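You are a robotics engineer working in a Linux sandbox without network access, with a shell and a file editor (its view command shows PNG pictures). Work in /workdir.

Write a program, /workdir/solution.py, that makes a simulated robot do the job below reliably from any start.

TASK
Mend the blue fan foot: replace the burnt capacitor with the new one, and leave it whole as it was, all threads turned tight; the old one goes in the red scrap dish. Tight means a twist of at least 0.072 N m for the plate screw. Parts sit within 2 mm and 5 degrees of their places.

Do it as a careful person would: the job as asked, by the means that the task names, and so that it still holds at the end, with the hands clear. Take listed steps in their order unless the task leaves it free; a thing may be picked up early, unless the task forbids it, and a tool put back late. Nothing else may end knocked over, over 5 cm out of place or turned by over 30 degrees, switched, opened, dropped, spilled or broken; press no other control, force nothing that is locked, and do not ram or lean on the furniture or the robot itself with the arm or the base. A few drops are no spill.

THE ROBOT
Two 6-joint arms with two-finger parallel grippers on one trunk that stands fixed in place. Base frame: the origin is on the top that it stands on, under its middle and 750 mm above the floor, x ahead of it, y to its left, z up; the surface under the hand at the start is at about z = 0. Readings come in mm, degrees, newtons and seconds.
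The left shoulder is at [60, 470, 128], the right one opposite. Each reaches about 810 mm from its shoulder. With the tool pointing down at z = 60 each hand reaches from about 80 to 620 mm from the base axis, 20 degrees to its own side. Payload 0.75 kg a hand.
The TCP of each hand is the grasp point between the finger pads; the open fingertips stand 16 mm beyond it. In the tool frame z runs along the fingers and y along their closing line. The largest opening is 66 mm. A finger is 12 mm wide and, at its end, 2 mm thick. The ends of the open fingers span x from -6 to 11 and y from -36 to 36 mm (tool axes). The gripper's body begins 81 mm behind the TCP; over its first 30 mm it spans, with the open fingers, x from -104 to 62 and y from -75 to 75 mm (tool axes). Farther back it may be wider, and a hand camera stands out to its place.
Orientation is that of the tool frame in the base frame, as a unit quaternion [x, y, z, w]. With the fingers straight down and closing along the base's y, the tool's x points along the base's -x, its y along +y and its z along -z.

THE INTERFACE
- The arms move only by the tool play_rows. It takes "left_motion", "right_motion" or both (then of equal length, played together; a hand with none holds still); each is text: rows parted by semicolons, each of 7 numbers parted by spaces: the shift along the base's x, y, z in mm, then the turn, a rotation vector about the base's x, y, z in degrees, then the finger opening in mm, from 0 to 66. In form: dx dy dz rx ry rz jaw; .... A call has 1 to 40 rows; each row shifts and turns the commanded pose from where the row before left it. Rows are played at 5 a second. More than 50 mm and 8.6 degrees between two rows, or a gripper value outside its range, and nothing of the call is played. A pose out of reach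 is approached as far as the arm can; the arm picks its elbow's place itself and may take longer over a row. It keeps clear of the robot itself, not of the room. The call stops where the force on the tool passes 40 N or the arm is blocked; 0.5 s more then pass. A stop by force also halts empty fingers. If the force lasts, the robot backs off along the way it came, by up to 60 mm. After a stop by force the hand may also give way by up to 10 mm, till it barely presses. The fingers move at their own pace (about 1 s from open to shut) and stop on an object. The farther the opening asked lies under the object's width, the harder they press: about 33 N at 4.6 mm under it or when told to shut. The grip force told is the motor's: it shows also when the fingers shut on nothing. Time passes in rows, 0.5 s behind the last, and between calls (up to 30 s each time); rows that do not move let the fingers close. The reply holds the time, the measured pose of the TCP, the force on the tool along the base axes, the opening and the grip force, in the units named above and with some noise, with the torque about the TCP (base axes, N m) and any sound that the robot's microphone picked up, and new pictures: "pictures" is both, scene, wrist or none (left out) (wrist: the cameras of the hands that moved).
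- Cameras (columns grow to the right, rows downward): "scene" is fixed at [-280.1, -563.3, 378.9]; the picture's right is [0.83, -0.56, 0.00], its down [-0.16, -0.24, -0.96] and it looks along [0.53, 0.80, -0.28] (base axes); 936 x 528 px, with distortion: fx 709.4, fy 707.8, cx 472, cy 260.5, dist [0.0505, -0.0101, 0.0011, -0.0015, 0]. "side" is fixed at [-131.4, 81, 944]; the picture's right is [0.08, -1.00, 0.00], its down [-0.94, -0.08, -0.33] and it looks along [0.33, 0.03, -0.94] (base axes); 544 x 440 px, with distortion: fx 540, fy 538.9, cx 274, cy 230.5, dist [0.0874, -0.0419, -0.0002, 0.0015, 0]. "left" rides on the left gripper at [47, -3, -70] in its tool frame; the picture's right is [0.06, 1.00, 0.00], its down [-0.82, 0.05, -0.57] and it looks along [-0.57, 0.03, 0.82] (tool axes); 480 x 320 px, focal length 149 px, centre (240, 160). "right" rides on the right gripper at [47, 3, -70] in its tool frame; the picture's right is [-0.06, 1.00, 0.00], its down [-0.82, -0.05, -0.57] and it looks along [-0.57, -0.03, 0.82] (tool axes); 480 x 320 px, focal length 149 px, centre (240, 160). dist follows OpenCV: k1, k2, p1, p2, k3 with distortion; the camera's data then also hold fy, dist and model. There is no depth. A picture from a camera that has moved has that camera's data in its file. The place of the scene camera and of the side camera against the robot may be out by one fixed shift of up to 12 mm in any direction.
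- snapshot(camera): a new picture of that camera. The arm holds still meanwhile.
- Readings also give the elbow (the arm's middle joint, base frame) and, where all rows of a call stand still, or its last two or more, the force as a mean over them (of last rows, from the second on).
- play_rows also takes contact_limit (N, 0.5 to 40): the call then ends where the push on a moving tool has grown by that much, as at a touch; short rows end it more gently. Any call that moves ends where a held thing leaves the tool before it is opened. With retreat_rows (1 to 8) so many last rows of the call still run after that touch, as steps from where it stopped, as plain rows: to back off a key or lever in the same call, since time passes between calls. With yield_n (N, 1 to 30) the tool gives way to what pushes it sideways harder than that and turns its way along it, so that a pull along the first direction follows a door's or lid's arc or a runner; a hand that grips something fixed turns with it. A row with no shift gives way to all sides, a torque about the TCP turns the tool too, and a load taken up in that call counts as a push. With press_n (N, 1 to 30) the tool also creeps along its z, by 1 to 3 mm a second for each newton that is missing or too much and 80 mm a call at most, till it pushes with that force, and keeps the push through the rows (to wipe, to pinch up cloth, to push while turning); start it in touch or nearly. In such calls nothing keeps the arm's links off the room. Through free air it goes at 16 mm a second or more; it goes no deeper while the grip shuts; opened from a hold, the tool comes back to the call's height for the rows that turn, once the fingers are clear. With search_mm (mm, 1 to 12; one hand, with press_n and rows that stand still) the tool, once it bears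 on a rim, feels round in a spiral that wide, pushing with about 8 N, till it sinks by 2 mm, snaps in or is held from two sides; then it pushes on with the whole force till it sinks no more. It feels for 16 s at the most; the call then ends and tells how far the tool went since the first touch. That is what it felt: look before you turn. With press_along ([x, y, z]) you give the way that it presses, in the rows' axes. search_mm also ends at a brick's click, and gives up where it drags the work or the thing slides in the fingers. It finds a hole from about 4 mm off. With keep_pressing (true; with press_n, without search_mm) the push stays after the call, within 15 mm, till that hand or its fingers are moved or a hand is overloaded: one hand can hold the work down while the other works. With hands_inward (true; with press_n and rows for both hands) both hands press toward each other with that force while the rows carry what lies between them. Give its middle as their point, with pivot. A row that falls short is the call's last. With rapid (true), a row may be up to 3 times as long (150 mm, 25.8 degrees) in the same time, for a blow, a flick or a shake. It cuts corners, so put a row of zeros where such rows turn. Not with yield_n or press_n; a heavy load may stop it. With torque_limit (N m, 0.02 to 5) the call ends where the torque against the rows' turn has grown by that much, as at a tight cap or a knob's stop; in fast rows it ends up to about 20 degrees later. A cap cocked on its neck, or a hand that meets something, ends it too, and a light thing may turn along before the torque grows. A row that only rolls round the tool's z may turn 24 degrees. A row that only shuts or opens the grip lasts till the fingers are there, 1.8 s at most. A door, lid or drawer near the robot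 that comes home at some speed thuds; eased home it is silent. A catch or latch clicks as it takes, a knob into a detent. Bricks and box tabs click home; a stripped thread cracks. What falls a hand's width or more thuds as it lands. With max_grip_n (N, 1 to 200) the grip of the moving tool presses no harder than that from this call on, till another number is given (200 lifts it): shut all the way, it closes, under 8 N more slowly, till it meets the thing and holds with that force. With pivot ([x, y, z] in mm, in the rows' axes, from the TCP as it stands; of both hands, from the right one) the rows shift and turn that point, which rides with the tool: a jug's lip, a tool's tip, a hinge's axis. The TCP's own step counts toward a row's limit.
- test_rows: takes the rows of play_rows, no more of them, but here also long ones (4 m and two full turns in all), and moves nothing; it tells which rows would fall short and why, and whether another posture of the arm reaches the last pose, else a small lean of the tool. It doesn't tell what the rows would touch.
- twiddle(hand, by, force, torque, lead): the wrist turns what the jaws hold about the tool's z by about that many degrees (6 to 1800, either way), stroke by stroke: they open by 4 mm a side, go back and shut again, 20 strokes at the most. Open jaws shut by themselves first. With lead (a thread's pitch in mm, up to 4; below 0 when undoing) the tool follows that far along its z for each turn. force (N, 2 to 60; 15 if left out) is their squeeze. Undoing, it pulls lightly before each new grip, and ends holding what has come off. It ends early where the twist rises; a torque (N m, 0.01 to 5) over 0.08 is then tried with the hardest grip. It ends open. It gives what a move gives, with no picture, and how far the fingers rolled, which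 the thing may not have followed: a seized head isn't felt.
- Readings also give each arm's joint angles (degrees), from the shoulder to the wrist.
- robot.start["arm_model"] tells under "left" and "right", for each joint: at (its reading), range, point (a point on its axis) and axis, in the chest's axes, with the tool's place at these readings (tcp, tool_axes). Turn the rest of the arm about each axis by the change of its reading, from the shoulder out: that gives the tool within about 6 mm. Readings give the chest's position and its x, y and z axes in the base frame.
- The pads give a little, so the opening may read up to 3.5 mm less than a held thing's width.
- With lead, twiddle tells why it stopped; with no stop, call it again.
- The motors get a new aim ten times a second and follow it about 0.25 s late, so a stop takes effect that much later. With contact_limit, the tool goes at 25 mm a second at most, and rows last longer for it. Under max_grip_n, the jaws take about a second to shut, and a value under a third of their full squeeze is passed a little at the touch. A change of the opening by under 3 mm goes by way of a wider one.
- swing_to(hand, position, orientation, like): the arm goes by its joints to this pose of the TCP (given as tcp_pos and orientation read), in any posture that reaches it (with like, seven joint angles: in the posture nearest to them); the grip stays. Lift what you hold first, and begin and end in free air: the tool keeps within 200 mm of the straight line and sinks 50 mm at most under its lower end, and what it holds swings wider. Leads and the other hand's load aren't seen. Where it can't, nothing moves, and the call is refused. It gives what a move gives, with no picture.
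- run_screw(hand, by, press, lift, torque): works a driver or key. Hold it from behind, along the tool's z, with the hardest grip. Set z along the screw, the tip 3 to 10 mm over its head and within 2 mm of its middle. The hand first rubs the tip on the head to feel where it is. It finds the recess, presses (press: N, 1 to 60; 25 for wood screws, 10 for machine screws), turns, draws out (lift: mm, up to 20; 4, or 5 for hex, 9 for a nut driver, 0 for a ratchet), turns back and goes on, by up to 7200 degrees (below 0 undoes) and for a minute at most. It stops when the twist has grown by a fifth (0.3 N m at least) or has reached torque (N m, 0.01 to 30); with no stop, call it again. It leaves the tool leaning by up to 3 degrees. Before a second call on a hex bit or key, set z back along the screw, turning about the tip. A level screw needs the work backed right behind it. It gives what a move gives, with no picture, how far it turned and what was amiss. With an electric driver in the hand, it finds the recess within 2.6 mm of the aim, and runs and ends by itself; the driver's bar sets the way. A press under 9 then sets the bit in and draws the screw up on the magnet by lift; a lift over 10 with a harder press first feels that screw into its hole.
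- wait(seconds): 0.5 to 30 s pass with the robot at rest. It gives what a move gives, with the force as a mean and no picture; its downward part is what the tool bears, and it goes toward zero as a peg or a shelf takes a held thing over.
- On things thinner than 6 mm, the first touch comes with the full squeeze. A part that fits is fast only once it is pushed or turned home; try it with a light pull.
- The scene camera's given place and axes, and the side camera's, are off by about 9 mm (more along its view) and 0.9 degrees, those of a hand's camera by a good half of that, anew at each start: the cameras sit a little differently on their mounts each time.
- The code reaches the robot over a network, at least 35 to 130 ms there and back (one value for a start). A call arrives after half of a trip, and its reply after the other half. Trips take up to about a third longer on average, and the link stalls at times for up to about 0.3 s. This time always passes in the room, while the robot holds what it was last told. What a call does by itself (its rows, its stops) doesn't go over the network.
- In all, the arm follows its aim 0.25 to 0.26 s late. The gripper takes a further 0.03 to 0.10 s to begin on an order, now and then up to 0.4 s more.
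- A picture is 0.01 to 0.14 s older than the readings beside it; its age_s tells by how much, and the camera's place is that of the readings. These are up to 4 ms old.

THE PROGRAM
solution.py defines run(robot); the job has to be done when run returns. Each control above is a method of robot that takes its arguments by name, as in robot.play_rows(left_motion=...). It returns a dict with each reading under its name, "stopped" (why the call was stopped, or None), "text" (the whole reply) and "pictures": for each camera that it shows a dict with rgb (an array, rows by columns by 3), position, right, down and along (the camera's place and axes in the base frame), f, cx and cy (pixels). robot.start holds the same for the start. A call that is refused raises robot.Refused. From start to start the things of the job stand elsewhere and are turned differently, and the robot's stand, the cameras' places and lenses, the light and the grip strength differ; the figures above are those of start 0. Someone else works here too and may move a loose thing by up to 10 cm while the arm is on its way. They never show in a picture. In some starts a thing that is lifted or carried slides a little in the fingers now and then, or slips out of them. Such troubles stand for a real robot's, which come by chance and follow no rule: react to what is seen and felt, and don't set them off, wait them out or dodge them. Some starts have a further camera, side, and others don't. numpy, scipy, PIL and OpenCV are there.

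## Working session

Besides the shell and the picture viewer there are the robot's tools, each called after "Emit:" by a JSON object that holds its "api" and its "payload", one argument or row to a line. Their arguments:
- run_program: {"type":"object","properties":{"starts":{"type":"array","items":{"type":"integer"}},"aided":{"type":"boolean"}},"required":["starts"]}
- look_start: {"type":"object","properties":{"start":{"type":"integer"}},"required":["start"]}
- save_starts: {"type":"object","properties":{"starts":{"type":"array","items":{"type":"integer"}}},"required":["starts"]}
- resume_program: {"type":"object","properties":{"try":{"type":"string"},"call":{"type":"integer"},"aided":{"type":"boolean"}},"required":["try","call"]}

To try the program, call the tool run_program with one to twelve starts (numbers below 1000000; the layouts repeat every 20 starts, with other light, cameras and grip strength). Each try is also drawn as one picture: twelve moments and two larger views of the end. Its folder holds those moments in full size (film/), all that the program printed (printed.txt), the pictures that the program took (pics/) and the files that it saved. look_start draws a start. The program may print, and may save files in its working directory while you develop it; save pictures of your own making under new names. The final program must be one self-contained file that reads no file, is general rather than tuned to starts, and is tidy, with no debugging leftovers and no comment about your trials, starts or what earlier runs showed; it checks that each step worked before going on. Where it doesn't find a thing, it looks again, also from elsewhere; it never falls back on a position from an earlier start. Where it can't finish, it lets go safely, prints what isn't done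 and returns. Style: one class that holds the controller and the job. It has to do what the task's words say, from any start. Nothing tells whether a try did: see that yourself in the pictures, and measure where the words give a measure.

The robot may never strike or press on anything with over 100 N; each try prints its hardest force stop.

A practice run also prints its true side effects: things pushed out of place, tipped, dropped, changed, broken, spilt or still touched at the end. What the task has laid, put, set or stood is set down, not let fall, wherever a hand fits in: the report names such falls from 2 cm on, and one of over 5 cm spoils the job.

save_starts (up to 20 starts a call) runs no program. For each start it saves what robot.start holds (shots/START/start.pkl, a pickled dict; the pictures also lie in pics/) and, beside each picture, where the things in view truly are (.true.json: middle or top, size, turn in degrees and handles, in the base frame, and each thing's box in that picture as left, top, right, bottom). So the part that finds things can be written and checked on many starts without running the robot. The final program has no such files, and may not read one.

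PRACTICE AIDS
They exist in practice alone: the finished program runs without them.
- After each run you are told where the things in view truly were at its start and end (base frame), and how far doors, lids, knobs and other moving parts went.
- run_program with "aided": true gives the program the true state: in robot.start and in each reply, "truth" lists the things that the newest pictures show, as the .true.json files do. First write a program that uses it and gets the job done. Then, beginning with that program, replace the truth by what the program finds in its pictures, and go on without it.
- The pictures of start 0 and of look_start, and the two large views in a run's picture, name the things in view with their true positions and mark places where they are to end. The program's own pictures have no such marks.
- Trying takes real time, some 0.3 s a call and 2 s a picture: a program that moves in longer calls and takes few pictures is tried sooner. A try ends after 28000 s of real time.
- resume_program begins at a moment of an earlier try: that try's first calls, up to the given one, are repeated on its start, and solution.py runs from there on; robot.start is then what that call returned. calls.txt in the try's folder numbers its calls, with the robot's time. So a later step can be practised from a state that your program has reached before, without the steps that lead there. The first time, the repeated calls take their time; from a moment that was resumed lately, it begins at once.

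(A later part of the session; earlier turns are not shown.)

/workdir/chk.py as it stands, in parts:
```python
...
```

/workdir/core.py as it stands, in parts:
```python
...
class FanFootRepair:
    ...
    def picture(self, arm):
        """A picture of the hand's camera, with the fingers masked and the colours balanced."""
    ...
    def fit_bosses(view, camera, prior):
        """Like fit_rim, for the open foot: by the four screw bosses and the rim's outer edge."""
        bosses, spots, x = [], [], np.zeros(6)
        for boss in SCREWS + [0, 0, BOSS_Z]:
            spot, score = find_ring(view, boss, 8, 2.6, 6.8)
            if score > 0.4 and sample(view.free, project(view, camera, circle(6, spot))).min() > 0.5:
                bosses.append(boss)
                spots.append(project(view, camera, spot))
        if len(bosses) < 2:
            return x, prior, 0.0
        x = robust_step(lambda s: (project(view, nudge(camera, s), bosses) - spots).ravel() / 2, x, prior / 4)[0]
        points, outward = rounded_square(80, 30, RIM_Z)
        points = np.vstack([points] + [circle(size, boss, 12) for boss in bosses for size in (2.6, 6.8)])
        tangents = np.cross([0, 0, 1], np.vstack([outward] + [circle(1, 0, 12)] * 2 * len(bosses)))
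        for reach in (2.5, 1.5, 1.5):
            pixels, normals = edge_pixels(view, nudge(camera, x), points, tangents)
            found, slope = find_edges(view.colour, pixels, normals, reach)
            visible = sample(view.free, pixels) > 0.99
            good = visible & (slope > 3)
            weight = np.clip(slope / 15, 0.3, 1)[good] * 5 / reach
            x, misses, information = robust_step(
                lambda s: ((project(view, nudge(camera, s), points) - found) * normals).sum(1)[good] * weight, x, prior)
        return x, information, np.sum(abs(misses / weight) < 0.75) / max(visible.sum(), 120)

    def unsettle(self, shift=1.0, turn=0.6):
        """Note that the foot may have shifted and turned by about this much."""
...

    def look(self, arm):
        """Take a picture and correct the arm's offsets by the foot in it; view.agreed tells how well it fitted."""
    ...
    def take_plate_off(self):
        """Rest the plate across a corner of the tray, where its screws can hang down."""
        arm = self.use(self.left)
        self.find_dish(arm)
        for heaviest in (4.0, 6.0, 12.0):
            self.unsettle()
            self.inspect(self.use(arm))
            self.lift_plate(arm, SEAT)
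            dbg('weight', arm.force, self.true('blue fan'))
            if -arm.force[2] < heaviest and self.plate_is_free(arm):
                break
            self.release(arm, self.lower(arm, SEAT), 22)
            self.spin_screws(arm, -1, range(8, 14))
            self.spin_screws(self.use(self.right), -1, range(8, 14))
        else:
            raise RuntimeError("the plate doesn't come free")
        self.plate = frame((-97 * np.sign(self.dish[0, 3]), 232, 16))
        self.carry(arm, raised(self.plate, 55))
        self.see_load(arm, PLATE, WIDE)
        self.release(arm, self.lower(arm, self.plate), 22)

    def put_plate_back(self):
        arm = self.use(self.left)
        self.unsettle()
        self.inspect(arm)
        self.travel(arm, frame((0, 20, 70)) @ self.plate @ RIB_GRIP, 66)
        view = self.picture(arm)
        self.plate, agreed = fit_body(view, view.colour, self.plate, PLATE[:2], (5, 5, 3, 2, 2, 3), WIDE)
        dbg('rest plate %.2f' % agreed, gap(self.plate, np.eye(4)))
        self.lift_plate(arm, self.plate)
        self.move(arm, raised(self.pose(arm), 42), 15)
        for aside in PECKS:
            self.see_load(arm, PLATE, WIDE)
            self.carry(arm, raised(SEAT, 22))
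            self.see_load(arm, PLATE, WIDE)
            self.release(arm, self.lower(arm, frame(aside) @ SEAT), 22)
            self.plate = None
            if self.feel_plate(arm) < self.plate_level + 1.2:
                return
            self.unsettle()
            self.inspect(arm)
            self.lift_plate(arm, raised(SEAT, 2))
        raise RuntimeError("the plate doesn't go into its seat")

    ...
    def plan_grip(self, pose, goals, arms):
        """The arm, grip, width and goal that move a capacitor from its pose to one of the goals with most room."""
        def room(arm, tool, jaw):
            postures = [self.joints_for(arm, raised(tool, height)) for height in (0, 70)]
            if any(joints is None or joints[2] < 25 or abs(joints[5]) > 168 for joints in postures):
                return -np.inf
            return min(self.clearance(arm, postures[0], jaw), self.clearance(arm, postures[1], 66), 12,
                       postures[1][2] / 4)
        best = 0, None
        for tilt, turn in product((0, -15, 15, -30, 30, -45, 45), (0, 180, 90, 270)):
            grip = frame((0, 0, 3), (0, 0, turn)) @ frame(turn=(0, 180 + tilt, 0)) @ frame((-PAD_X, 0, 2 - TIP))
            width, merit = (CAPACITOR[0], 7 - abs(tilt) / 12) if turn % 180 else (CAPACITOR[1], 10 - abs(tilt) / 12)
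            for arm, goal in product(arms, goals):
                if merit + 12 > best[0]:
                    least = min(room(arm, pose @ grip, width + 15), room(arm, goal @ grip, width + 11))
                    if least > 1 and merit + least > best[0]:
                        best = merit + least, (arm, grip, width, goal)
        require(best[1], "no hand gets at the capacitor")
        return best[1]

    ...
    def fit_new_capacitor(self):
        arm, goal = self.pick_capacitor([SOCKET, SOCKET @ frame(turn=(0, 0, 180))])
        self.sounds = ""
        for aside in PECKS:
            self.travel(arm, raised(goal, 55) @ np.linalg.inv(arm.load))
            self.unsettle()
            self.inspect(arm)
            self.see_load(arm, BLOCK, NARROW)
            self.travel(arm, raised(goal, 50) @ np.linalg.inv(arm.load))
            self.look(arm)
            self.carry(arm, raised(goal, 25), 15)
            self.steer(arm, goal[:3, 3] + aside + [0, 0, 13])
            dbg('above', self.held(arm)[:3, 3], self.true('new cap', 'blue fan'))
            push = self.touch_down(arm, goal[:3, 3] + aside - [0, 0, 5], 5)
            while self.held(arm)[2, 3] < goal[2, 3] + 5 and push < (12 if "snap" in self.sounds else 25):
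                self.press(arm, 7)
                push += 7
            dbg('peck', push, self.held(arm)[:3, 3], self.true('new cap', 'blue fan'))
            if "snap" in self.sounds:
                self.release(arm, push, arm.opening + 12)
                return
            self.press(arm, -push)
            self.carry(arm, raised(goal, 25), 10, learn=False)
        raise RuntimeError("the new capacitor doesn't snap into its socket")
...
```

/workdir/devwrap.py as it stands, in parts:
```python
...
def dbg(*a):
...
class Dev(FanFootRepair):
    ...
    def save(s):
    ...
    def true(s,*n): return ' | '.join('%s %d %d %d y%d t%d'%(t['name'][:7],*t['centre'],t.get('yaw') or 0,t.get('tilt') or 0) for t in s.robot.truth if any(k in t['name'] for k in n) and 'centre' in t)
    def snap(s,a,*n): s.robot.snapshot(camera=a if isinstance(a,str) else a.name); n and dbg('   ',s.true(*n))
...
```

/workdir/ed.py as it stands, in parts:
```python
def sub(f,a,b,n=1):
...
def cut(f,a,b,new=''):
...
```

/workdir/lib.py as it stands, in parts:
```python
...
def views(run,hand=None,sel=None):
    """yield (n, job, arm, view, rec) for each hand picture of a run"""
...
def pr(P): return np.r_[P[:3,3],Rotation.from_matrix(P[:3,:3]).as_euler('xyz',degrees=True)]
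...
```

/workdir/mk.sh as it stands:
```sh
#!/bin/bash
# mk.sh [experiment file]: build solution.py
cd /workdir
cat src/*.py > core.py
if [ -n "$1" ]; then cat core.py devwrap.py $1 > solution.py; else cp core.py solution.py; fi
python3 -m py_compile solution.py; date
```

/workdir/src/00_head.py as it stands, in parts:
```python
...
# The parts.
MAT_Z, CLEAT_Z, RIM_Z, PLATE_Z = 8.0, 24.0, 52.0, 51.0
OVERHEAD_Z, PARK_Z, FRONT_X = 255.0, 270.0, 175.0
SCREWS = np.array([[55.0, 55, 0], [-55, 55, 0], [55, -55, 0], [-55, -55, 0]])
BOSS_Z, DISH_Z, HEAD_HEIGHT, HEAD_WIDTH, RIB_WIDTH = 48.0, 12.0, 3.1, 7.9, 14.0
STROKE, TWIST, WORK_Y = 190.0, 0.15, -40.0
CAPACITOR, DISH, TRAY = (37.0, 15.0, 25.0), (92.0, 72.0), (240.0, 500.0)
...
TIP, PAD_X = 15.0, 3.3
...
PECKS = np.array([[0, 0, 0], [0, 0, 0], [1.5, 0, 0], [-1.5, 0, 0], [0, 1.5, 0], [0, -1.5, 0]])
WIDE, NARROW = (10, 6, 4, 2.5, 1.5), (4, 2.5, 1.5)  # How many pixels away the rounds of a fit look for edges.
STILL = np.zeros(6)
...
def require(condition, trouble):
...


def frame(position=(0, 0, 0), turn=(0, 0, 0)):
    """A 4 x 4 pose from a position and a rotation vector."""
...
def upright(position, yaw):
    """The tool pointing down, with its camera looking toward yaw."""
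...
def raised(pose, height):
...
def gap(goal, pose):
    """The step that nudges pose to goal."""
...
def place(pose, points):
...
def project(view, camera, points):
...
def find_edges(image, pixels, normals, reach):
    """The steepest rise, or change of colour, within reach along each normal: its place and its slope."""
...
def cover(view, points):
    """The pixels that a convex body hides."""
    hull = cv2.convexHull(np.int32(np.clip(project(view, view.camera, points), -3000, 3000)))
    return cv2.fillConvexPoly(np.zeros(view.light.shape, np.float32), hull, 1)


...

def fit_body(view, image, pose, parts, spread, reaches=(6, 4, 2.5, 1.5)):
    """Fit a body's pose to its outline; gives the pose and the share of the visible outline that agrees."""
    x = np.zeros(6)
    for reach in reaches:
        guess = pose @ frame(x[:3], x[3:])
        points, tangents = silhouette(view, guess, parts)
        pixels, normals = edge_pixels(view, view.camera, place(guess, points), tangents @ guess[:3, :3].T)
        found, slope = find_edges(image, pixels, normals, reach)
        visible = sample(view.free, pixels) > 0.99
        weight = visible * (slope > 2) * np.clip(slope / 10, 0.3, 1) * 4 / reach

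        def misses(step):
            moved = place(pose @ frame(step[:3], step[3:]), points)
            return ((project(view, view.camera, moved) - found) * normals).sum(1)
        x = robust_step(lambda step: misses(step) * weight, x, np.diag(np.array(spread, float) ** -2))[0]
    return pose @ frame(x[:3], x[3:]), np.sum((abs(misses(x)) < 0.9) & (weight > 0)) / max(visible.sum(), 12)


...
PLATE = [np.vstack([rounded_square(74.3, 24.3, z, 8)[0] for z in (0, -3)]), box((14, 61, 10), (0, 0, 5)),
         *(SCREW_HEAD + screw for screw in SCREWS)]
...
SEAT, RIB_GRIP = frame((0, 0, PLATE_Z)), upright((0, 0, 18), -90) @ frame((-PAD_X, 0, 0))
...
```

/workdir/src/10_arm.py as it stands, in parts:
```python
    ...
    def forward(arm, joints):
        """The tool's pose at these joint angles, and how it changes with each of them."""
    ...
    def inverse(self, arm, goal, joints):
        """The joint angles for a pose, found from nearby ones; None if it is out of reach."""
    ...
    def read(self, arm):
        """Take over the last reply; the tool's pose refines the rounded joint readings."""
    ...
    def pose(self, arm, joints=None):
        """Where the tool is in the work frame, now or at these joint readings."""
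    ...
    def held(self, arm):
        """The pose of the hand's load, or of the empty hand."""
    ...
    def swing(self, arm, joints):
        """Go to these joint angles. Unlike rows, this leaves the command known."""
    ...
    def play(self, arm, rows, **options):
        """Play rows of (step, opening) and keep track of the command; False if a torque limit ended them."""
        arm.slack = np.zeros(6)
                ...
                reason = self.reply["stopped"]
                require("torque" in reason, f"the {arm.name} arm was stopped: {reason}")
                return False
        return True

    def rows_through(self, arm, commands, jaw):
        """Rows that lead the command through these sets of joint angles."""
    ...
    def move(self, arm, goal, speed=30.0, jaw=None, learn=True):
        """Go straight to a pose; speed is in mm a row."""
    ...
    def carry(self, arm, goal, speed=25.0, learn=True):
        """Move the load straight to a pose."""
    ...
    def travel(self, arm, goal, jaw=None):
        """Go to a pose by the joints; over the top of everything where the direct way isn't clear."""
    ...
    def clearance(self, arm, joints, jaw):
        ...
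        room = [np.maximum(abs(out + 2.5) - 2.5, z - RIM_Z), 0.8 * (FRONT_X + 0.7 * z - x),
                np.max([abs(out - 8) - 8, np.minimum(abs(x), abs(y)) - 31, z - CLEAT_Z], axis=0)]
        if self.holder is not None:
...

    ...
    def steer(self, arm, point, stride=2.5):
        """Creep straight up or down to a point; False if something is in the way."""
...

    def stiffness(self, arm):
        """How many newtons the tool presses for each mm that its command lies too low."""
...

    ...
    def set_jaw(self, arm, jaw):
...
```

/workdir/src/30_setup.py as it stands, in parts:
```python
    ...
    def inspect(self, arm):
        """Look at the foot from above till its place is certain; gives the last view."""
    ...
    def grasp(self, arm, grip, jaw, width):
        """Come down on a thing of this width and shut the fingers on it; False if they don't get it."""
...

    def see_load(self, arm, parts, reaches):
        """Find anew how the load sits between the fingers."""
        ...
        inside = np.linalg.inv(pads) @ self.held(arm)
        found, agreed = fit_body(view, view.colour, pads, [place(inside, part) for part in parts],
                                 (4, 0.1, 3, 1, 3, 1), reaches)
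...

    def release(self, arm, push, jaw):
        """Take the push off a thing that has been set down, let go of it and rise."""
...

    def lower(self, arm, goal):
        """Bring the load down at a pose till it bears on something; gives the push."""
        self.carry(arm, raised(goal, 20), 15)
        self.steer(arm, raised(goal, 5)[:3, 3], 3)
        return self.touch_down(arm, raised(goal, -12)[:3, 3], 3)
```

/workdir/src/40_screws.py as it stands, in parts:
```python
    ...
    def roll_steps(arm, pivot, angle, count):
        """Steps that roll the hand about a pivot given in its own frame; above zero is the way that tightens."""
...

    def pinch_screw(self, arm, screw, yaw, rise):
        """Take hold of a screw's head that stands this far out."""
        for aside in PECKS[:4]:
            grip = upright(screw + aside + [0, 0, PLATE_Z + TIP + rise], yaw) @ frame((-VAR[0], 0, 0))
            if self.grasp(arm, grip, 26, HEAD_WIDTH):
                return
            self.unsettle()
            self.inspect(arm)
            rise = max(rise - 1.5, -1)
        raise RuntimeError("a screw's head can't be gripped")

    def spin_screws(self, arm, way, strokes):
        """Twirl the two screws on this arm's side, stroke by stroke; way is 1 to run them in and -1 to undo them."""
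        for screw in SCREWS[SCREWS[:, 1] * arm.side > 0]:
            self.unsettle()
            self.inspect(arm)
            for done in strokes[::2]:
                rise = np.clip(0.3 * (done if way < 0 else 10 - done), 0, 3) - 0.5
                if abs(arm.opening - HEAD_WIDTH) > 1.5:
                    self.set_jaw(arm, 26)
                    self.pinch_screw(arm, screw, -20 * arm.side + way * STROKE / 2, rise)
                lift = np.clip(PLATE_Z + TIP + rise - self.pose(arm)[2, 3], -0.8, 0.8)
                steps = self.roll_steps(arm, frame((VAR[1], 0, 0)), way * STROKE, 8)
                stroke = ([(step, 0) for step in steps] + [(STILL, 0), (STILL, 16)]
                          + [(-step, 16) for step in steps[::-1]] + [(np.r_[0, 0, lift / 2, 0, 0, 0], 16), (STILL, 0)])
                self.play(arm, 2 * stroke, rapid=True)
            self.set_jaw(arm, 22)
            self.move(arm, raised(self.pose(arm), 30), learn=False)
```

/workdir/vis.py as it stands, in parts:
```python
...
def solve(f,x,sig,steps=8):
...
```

```bash
cd /workdir && cp -r src src_034 && cat > tmp/e1.py <<'E'
from ed import *
sub('00_head.py','''    hull = cv2.convexHull(np.int32(np.clip(project(view, view.camera, points), -3000, 3000)))
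    return cv2.fillConvexPoly(np.zeros(view.light.shape, np.float32), hull, 1)
''','''    mask, points = np.zeros_like(view.light), points[(points - view.camera[:3, 3]) @ view.camera[:3, 2] > 20]
    if len(points):
        cv2.fillConvexPoly(mask, cv2.convexHull(np.int32(project(view, view.camera, points))), 1)
    return mask
''')
sub('00_head.py','MAT_Z, CLEAT_Z, RIM_Z, PLATE_Z = 8.0, 24.0,','MAT_Z, BORDER_Z, CLEAT_Z, RIM_Z, PLATE_Z = 8.0, 13.0, 24.0,')
cut('00_head.py','WIDE, NARROW =','STILL =')
sub('10_arm.py','''keep track of the command; False if a torque limit ended them."""''','''keep track of the command; False if the twist or a lost pinch ended them."""''')
sub('10_arm.py','''                require("torque" in reason, f"the {arm.name} arm was stopped: {reason}")
''','''                require("torque" in reason or (arm.load is None and "left the tool" in reason), reason)
''')
sub('10_arm.py','''                np.max([abs(out - 8) - 8, np.minimum(abs(x), abs(y)) - 31, z - CLEAT_Z], axis=0)]''','''                np.max([abs(out - 8) - 8, np.minimum(abs(x), abs(y)) - 31, z - CLEAT_Z], axis=0),
                np.maximum(abs(abs(x) - TRAY[0] / 2 + 2) - 4, z - BORDER_Z)]''')
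sub('10_arm.py','''    def stiffness(self, arm):''','''    def sink(self, arm, goal):
        """Let the load down a short way, closely over a pose. The elbow would jerk, so shoulder and wrist do it."""
        command, free = self.inverse(arm, arm.command, arm.joints), [1, 3, 4, 5]
        for stride in [0] * 2 + [1.5] * int((self.held(arm)[2, 3] - goal[2, 3] + 9) / 1.5):
            miss, jac = gap(goal, self.held(arm)), self.forward(arm, arm.joints)[1]
            dbg('sink', miss, arm.force, self.true('plate s'))
            if miss[2] > -0.3:
                break
            command[free] += np.linalg.solve(jac[[0, 1, 2, 5]][:, free], [*0.8 * miss[:2], -stride, 0.8 * miss[5]])
            self.play(arm, self.rows_through(arm, [command] * 2, arm.jaw))

    def stiffness(self, arm):''')
cut('30_setup.py','    def see_load(','    def release(','''    def see_load(self, arm, parts):
        """Find anew how the load sits between the fingers."""
        view, pads = self.picture(arm), self.pose(arm) @ frame((PAD_X, 0, TIP - 4))
        inside = np.linalg.inv(pads) @ self.held(arm)
        parts, spread = [place(inside, part) for part in parts], (3, 0.2, 3, 0.5, 2.5, 0.5)
        fits = [fit_body(view, pads @ frame((x, 0, z)), parts, spread, (3, 2, 1.5))
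                for x, z in product((0, -3, 3), repeat=2)]
        found, agreed = fit_body(view, max(fits, key=lambda fit: fit[1])[0], parts, spread, (1.5, 1.5))
        dbg('#%d' % self.robot.n, 'load %.2f' % agreed, gap(np.linalg.inv(pads) @ found, np.eye(4)))
        if agreed > 0.5:
            arm.load = np.linalg.inv(self.pose(arm)) @ found @ inside

''')
sub('30_setup.py','''        self.carry(arm, raised(goal, 20), 15)
        self.steer(arm, raised(goal, 5)''','''        if self.held(arm)[2, 3] > goal[2, 3] + 30 or np.abs(gap(goal, self.held(arm))[:2]).max() > 4:
            self.carry(arm, raised(goal, 20), 15)
        self.steer(arm, raised(goal, 5)''')
sub('00_head.py','def fit_body(view, image, pose, parts, spread, reaches=(6, 4, 2.5, 1.5)):','def fit_body(view, pose, parts, spread, reaches):')
sub('00_head.py','''        found, slope = find_edges(image, pixels, normals, reach)
        visible''','''        found, slope = find_edges(view.colour, pixels, normals, reach)
        visible''')
sub('50_plate.py','fit_body(view, view.colour, self.plate, PLATE[:2], (5, 5, 3, 2, 2, 3), WIDE)','fit_body(view, self.plate, PLATE[:2], (5, 5, 3, 2, 2, 3), (10, 6, 4, 2.5, 1.5))')
sub('50_plate.py','PLATE, WIDE)','PLATE)',0)
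sub('60_capacitor.py','BLOCK, NARROW)','BLOCK)')
sub('60_capacitor.py','fit_body(view, view.colour, ','fit_body(view, ')
sub('50_plate.py','''        self.travel(arm, frame((0, 20, 70)) @ self.plate''','''        self.move(arm, upright((0, 0, 90), -90), 10)
        self.look(arm)
        self.travel(arm, frame((0, 20, 70)) @ self.plate''')
sub('50_plate.py','''            self.carry(arm, raised(SEAT, 22))
            self.see_load(arm, PLATE)
            self.release(arm, self.lower(arm, frame(aside) @ SEAT), 22)
''','''            self.carry(arm, SEAT @ frame((0, 0, 26), (-0.8, 0, 0)))
            self.see_load(arm, PLATE)
            self.steer(arm, aside + [0, 0, PLATE_Z + 14], 2)
            self.probe(arm)
            self.sink(arm, frame(aside) @ SEAT)
            self.release(arm, 0, 22)
''')
sub('60_capacitor.py','''        for tilt, turn in product((0, -15, 15, -30, 30, -45, 45), (0, 180, 90, 270)):
            grip = frame((0, 0, 3), (0, 0, turn)) @ frame(turn=(0, 180 + tilt, 0)) @ frame((-PAD_X, 0, 2 - TIP))
            width, merit = (CAPACITOR[0], 7 - abs(tilt) / 12) if turn % 180 else (CAPACITOR[1], 10 - abs(tilt) / 12)
''','''        for rise, tilt, turn in product((3, 7), (0, -15, 15, -30, 30, -45, 45), (0, 180, 90, 270)):
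            grip = frame((0, 0, rise), (0, 0, turn)) @ frame(turn=(0, 180 + tilt, 0)) @ frame((-PAD_X, 0, 2 - TIP))
            width = CAPACITOR[0] if turn % 180 else CAPACITOR[1]
            merit = 14 - abs(tilt) / 12 - width / 7 - rise / 2
''')
cut('40_screws.py','    def pinch_screw(',None,'''    def pinch_screw(self, arm, screw, yaw, rise):
        """Take hold of a screw's head that stands this far out."""
        for aside in PECKS[:4]:
            self.unsettle()
            self.inspect(arm)
            grip = upright(screw + aside + [0, 0, PLATE_Z + TIP + rise], yaw) @ frame((-PAD_X, 0, 0))
            if self.grasp(arm, grip, 26, HEAD_WIDTH):
                return
            rise = max(rise - 1.5, -1)
        raise RuntimeError("a screw's head can't be gripped")

    def twirl(self, arm, way, rise):
        """Give the pinched head two strokes, with the fingertips just clear of the plate; False if it is lost."""
        lift = PLATE_Z + TIP + rise - self.pose(arm)[2, 3] + max(arm.force[2] - 1, 0) / self.stiffness(arm)
        back = self.roll_steps(arm, frame((PAD_X - 0.8, 0, 0)), -way * STROKE, 8)
        rows = 2 * ([(step, 18) for step in [STILL, *back, STILL]] + [(-step, 0) for step in [STILL, *back[::-1], STILL]])
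        rows[1] = (back[0] + [0, 0, np.clip(lift, -1, 3.5), 0, 0, 0], 18)
        return self.play(arm, rows, rapid=True) and abs(arm.opening - HEAD_WIDTH) < 1.5

    def spin_screws(self, arm, way, strokes):
        """Twirl the two screws on this arm's side; way is 1 to run them in and -1 to undo them."""
        for screw in SCREWS[SCREWS[:, 1] * arm.side > 0]:
            rises = [np.clip(0.3 * (done if way < 0 else 10 - done), 0, 3) - 0.4 for done in strokes[::2]]
            for _ in range(8):
                self.pinch_screw(arm, screw, -20 * arm.side - way * STROKE / 2, rises[0])
                while rises and self.twirl(arm, way, rises[0]):
                    rises.pop(0)
                self.set_jaw(arm, 22)
                self.move(arm, raised(self.pose(arm), 30), learn=False)
                if not rises:
                    break
                self.swing(arm, arm.joints)
            else:
                raise RuntimeError("a screw keeps slipping out of the fingers")

''')
E
PYTHONPATH=. python3 tmp/e1.py && cat > e.py <<'E'
STEPS='get_ready undo_screws take_plate_off pull_old_capacitor scrap_old_capacitor fit_new_capacitor put_plate_back run_screws_in tighten_screws tidy_up'.split()
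S=int(os.getcwd().split('start')[-1]) if 'start' in os.getcwd() else 0
def probe(d,arm): pass
Dev.probe=probe
def main(d):
    d.stage=getattr(d,'stage',0)
    while d.stage<len(STEPS):
        try: getattr(d,STEPS[d.stage])()
        except Exception:
            dbg('FAIL',' < '.join('%s:%d'%(f.name,f.lineno) for f in traceback.extract_tb(__import__('sys').exc_info()[2])[::-1]),traceback.format_exc().split('\n')[-2]); d.snap('scene'); d.snap('left'); d.snap('right','plate','capac','blue fan','driver'); return
        d.stage+=1; d.snap('scene'); dbg('#%d'%d.robot.n,'DONE',STEPS[d.stage-1],d.reply['t'],d.true('plate','capac','blue fan')); d.save()
E
./mk.sh e.py; python3 chk.py core.py; cat > tmp/c.py <<'E'
from lib import *
import core,time
core.dbg=print
for run,ns in (('034_start200',range(150,400)),('034_start218',range(150,400))):
  for n,j,a,v,r in views(run,None,ns):
    if a.load is not None and j.robot.rep is r:
        j.robot.n=n; t=time.time()
        if abs(a.opening-13.7)<.5: j.see_load(a,PLATE); print('   ',pr(RIB_GRIP@a.load),'%.1fs'%(time.time()-t))
E
./py tmp/c.py
```

```text
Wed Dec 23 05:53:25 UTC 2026
undefined dbg in sink
undefined dbg in see_load
undefined dbg in feel_plate
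undefined dbg in plate_is_free
undefined dbg in take_plate_off
undefined dbg in put_plate_back
undefined dbg in scrap_old_capacitor
undefined dbg in spot_capacitor
undefined dbg in pick_capacitor
undefined dbg in fit_new_capacitor
undefined dbg in return_driver
undefined dbg in tighten
no attr {'probe', 'true'} | once ['tidy_up', 'scrap_old_capacitor', 'fit_new_capacitor', 'take_plate_off', 'tighten_screws', 'run_screws_in', 'pull_old_capacitor', 'put_plate_back', 'get_ready', 'undo_screws']
long [461, 705, 823, 1037, 1153]
#193 load 0.78 [0.40 0.43 0.12 0.51 0.33 0.01]
    [ 0.37  0.44 -0.12  0.33  0.51 -0.01] 0.5s
#195 load 0.80 [-0.08  0.60  1.59 -1.33 -0.90 -0.03]
    [ 0.26  0.23 -0.28  0.21  0.83 -0.98] 0.5s
#237 load 0.18 [ 3.78 -0.05 -3.26  0.41  1.08  0.15]
    [  0.00   3.50   1.94   0.00 -30.00  90.00] 0.6s
#305 load 0.29 [ 3.08  0.02  5.22  0.24  1.02 -0.10]
    [  0.00  -0.00   2.00   0.00   0.00 -90.00] 0.5s
#306 load 0.26 [ 2.44  0.26  1.96 -0.09  1.76  0.07]
    [ -0.06  -1.87  -0.63  -0.57  -1.75 -89.51] 0.6s
#308 load 0.32 [-0.90  0.18 -0.90  0.87  2.64  0.22]
    [ -0.06  -1.87  -0.63  -0.57  -1.75 -89.51] 0.5s
#357 load 0.66 [ 0.10 -0.28 -0.56 -0.21 -0.64 -0.00]
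    [-0.70  0.28  3.90 -0.72  1.39 -1.22] 0.5s
#359 load 0.71 [-0.10 -0.07  0.08 -0.08  0.20 -0.14]
    [-0.58  0.51  3.04 -0.72  0.82 -1.08] 0.5s
#191 load 0.83 [-0.74  0.48  1.06 -0.44  1.11  0.15]
    [ 0.54 -0.60 -1.06  1.11 -0.44 -0.16] 0.5s
#193 load 0.84 [-0.07  0.34 -0.00  0.24  0.00 -0.11]
    [ 0.62 -1.12 -1.14  1.22 -0.58  0.15] 0.5s
#236 load 0.37 [-2.72  0.12  0.21  0.68 -0.79  0.00]
    [  0.00   3.50   1.94   0.00 -30.00  90.00] 0.6s
#276 load 0.25 [-3.55  0.52  2.30 -0.31 -0.75 -0.00]
    [ -0.00   1.50   2.40   0.00  30.00 -90.00] 0.7s
#277 load 0.30 [ 3.81  0.15 -1.70 -0.27  2.22  0.20]
    [ -0.16   0.50   1.77  -0.68  31.57 -91.03] 0.6s
#279 load 0.33 [ 0.34  0.13 -3.69 -0.83  0.26 -0.44]
    [ -0.16   0.50   1.77  -0.68  31.57 -91.03] 0.6s
#330 load 0.83 [ 0.29  0.29 -0.01  0.37 -0.06  0.23]
    [ 0.42  0.16 -0.12 -0.02  0.66 -0.40] 0.4s
#332 load 0.73 [ 0.00  0.06  0.00  0.03 -0.01 -0.02]
    [ 0.28 -0.19 -0.09  0.15  0.29  0.17] 0.4s
```

```bash
cd /workdir && cat > tmp/c.py <<'E'
from lib import *
D=pickle.load(open('tmp/held.pkl','rb'))
for run,n,view,tool,load,mount,truth in D:
    pads=tool@frame((PAD_X,0,TIP-4)); inside=np.linalg.inv(pads)@tool@np.linalg.inv(RIB_GRIP)
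    parts=[place(inside,p) for p in PLATE]; o=[]
    for spread in ((3,.02,3,.02,2.5,.02),(3,.2,3,.5,2.5,.5)):
        fits = [fit_body(view, pads @ frame((x, 0, z)), parts, spread, (3, 2, 1.5)) for x, z in product((0, -3, 3), repeat=2)]
        found, agreed = fit_body(view, max(fits, key=lambda fit: fit[1])[0], parts, spread, (1.5, 1.5))
        o+=['%.2f'%agreed,pr(RIB_GRIP@np.linalg.inv(tool)@found@inside)]
    print(run,n,np.int32(tool[:3,3]),o[0],o[1][1:4],*o[2:])
E
./py tmp/c.py
```

```text
033200 203 [ 0 -2 85] 0.77 [-1.30  0.01  0.90] 0.77 [ 0.35 -1.37  0.04  0.99  0.53 -0.05]
033200 207 [-92 219  73] 0.27 [ 0.99 -0.27  1.39] 0.32 [-0.20 -1.95  6.13 -2.39  0.84 -1.29]
033201 169 [-1 -3 87] 0.61 [-2.67 -2.20 -0.89] 0.66 [ 0.04 -1.34 -1.26 -1.13  0.97 -0.42]
033208 185 [ 0 -3 89] 0.56 [ 0.47  0.89 -0.48] 0.78 [ 0.39 -0.39 -1.12 -2.02  2.02  0.04]
033211 170 [ 0 -2 85] 0.81 [-0.91 -0.02  1.01] 0.82 [ 0.61 -0.56  0.00  0.81  0.71 -0.20]
033211 309 [ 98 228  90] 0.77 [-1.10 -0.28  1.04] 0.78 [ 0.28 -0.58 -0.21  0.73  0.62 -0.24]
033211 311 [-1 -1 87] 0.79 [-1.04 -0.17  1.07] 0.79 [ 0.42 -0.64 -0.16  0.88  0.76 -0.05]
033211 323 [ 0 -2 68] 0.69 [-0.47  1.08  2.06] 0.69 [ 0.31 -0.50  1.08  2.05  0.02  0.08]
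033212 176 [ 0 -4 87] 0.78 [-0.04 -0.38  0.13] 0.85 [ 0.35 -0.25 -0.37  0.22  0.21  0.19]
033212 309 [-95 224  92] 0.73 [0.16 0.55 0.41] 0.74 [-0.02  0.17  0.55  0.38 -0.22  0.06]
033212 311 [ 0  0 85] 0.79 [-0.03  0.45  0.67] 0.82 [ 0.33 -0.00  0.46  0.65  0.05  0.33]
033212 322 [ 0 -3 67] 0.74 [0.25 3.27 1.54] 0.71 [-0.02 -0.02  1.92  1.28  0.91  0.02]
033213 218 [ 1 -3 86] 0.70 [-0.41  0.30  0.27] 0.72 [ 0.41 -0.37  1.54  1.57 -0.35  0.32]
033213 222 [-94 219  75] 0.49 [-0.31  3.76 -2.31] 0.65 [ 0.14 -1.00  3.05 -1.40  0.68 -0.84]
033215 166 [ 0 -3 85] 0.69 [-1.59  1.46 -0.33] 0.76 [ 0.58 -1.75  0.61 -0.73 -0.62  0.29]
033218 165 [ 0 -2 84] 0.69 [-2.18  2.20  1.14] 0.71 [ 0.56 -2.15  2.20  1.13  0.20 -0.01]
033218 172 [ 86 213  70] 0.43 [2.20 4.97 0.22] 0.44 [-0.18 -3.84  2.94  2.93  0.52 -0.61]
034200 193 [-29   0  81] 0.80 [ 0.46 -0.11  0.33] 0.78 [ 0.37  0.44 -0.12  0.33  0.51 -0.01]
034200 195 [-97 227  92] 0.72 [-0.28 -0.29  0.30] 0.73 [ 0.14 -0.73 -0.45  0.65  0.46 -0.45]
034200 357 [-94 232  89] 0.76 [-0.52  1.49  0.33] 0.76 [ 0.09 -0.50  1.49  0.33  0.18 -0.04]
034200 359 [ 1 -1 81] 0.77 [-0.38  1.48  0.37] 0.81 [ 0.78  0.11  1.65  0.10  1.04 -0.41]
034200 408 [ 2 -3 88] 0.56 [-1.06  0.32 -1.08] 0.68 [ 0.26 -2.60  0.89  0.29  0.71  1.10]
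034200 410 [ 0 -3 85] 0.55 [-1.05  0.38 -1.05] 0.76 [ 0.32 -1.45  0.84 -0.50  0.73  0.48]
034200 457 [ 0 -2 86] 0.65 [0.39 0.87 0.68] 0.68 [ 0.13  0.35  1.05  0.62  0.36 -0.12]
034200 459 [ 0 -3 82] 0.64 [0.47 1.46 0.00] 0.67 [-0.07  0.23  1.43  0.16  0.36 -0.42]
034200 515 [ 0 -3 88] 0.68 [-3.15 -0.75 -2.50] 0.66 [ 0.24 -3.26 -0.72 -2.44  0.48 -0.08]
034200 517 [ 0  0 87] 0.65 [-3.14 -0.21 -3.18] 0.64 [ 0.21 -3.39 -0.15 -3.00  0.64 -0.38]
034201 194 [-28  -3  80] 0.77 [ 0.36 -1.07  0.04] 0.79 [ 0.41  0.28 -1.06  0.03  0.35  0.29]
034201 196 [-96 227  91] 0.77 [ 0.11 -1.17  0.04] 0.81 [ 0.47  0.54 -1.12 -0.15  0.69 -0.26]
034218 191 [-30  -2  80] 0.61 [-0.63  0.20  0.97] 0.83 [ 0.54 -0.60 -1.06  1.11 -0.44 -0.16]
034218 193 [ 97 228  91] 0.59 [-0.93  0.01  1.18] 0.82 [ 0.36 -0.61 -1.07  1.00 -0.60 -0.30]
034218 330 [100 228  91] 0.73 [-0.34 -0.19  0.17] 0.83 [ 0.38  0.12 -0.10 -0.04  0.58 -0.35]
034218 332 [-1 -2 87] 0.73 [-0.29 -0.14  0.25] 0.81 [ 0.19  0.47  0.00 -0.16  0.41 -0.30]
034222 191 [-29  -2  81] 0.72 [-2.70 -1.35 -0.33] 0.76 [ 0.31 -2.89 -1.35 -0.11  0.41 -0.17]
034222 193 [100 228  92] 0.84 [-2.69 -1.47 -0.36] 0.82 [ 0.26 -2.68 -1.45 -0.34  0.26  0.03]
034222 327 [ 95 228  88] 0.82 [1.20 0.88 0.31] 0.84 [0.01 1.27 0.91 0.24 0.09 0.28]
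034222 329 [ 1 -2 86] 0.79 [1.59 0.99 0.18] 0.80 [0.24 1.37 0.98 0.26 0.29 0.33]
034223 214 [-30  -3  81] 0.80 [0.18 0.69 0.62] 0.82 [0.32 0.22 0.73 0.58 0.47 0.20]
034223 216 [100 226  90] 0.75 [0.17 0.68 0.59] 0.77 [0.22 0.19 0.67 0.57 0.44 0.08]
034225 231 [-30   0  80] 0.76 [-2.50  0.18  0.37] 0.74 [ 0.33 -2.16  0.23  0.22  0.35 -0.27]
034225 233 [-96 227  93] 0.83 [-1.79  0.25  0.00] 0.84 [-0.03 -1.56  0.26 -0.02  0.07 -0.37]
034229 189 [-30  -2  81] 0.80 [-1.53  0.68 -0.78] 0.82 [ 0.44 -1.33  0.76 -0.93  0.10  0.20]
034229 191 [-96 229  92] 0.84 [-1.70  0.61 -0.71] 0.86 [ 0.19 -1.62  0.62 -0.74 -0.02 -0.25]
034229 327 [-93 230  93] 0.79 [-0.33  0.37  0.18] 0.76 [ 0.27 -0.25  0.34  0.20  0.28 -0.06]
034229 329 [ 0  0 84] 0.77 [-0.29  0.38  0.29] 0.84 [ 0.39 -0.24  0.37  0.30  0.45  0.02]
034229 370 [ 0 -3 88] 0.73 [-0.98 -2.07  0.48] 0.76 [ 0.43 -1.00 -2.12  0.47  0.56  0.16]
034229 372 [-1 -1 80] 0.62 [-0.93 -1.74  0.14] 0.69 [ 0.64 -1.38 -1.58 -0.03  0.40  0.55]
034234 201 [-30  -5  81] 0.79 [-1.00 -0.12  0.49] 0.84 [-0.03 -0.95 -0.10  0.43 -0.23  0.17]
034234 203 [-96 225  92] 0.72 [-0.85 -0.16  0.26] 0.70 [ 0.31 -0.58 -0.11  0.11  0.23 -0.21]
034234 333 [-96 230  92] 0.71 [ 0.17  0.14 -0.09] 0.71 [-0.16 -0.30  0.08  0.12 -0.37  0.47]
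034234 335 [-1 -1 84] 0.70 [ 0.18  0.19 -0.05] 0.77 [-0.46 -0.15  0.10  0.11 -0.53  0.38]
034239 194 [-30  -2  80] 0.81 [ 0.25 -0.90  0.44] 0.81 [-0.00  0.25 -0.91  0.43 -0.11 -0.09]
034239 196 [-95 225  94] 0.77 [ 0.52 -0.97  0.27] 0.78 [-0.23  0.47 -0.96  0.27 -0.37 -0.01]
034239 321 [-96 230  90] 0.76 [-0.27  2.05  0.41] 0.76 [-0.03  0.05  1.98  0.22 -0.49  0.33]
034239 323 [-1 -1 80] 0.79 [-0.21  1.89  0.46] 0.79 [ 0.24  0.08  1.88  0.34 -0.26  0.42]
```

```bash
cd /workdir && sed -i 's/(3, 0.2, 3, 0.5, 2.5, 0.5)/(3, 0.02, 3, 0.02, 2.5, 0.02)/' src/30_setup.py && python3 - <<'E'
s=open('e.py').read()
s=s.replace("def probe(d,arm): pass\n",'''def probe(d,arm):
    if getattr(d,'probed',0) or S%2==0: d.snap('scene'); return
    d.probed=1; d.snap('scene')
    for o in ((2,0),(-2,0),(0,2),(0,-2)):
        d.sink(arm,frame((*o,6.5))@SEAT)
        dbg('PROBE',o,d.held(arm)[:3,3],d.true('plate s','blue fan'))
        d.carry(arm, SEAT @ frame((0, 0, 26), (-0.8, 0, 0)),8)
        d.steer(arm, np.array([0, 0, PLATE_Z + 14]), 2)
''')
open('e.py','w').write(s)
E
./mk.sh e.py
```

```text
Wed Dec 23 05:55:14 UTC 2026
```

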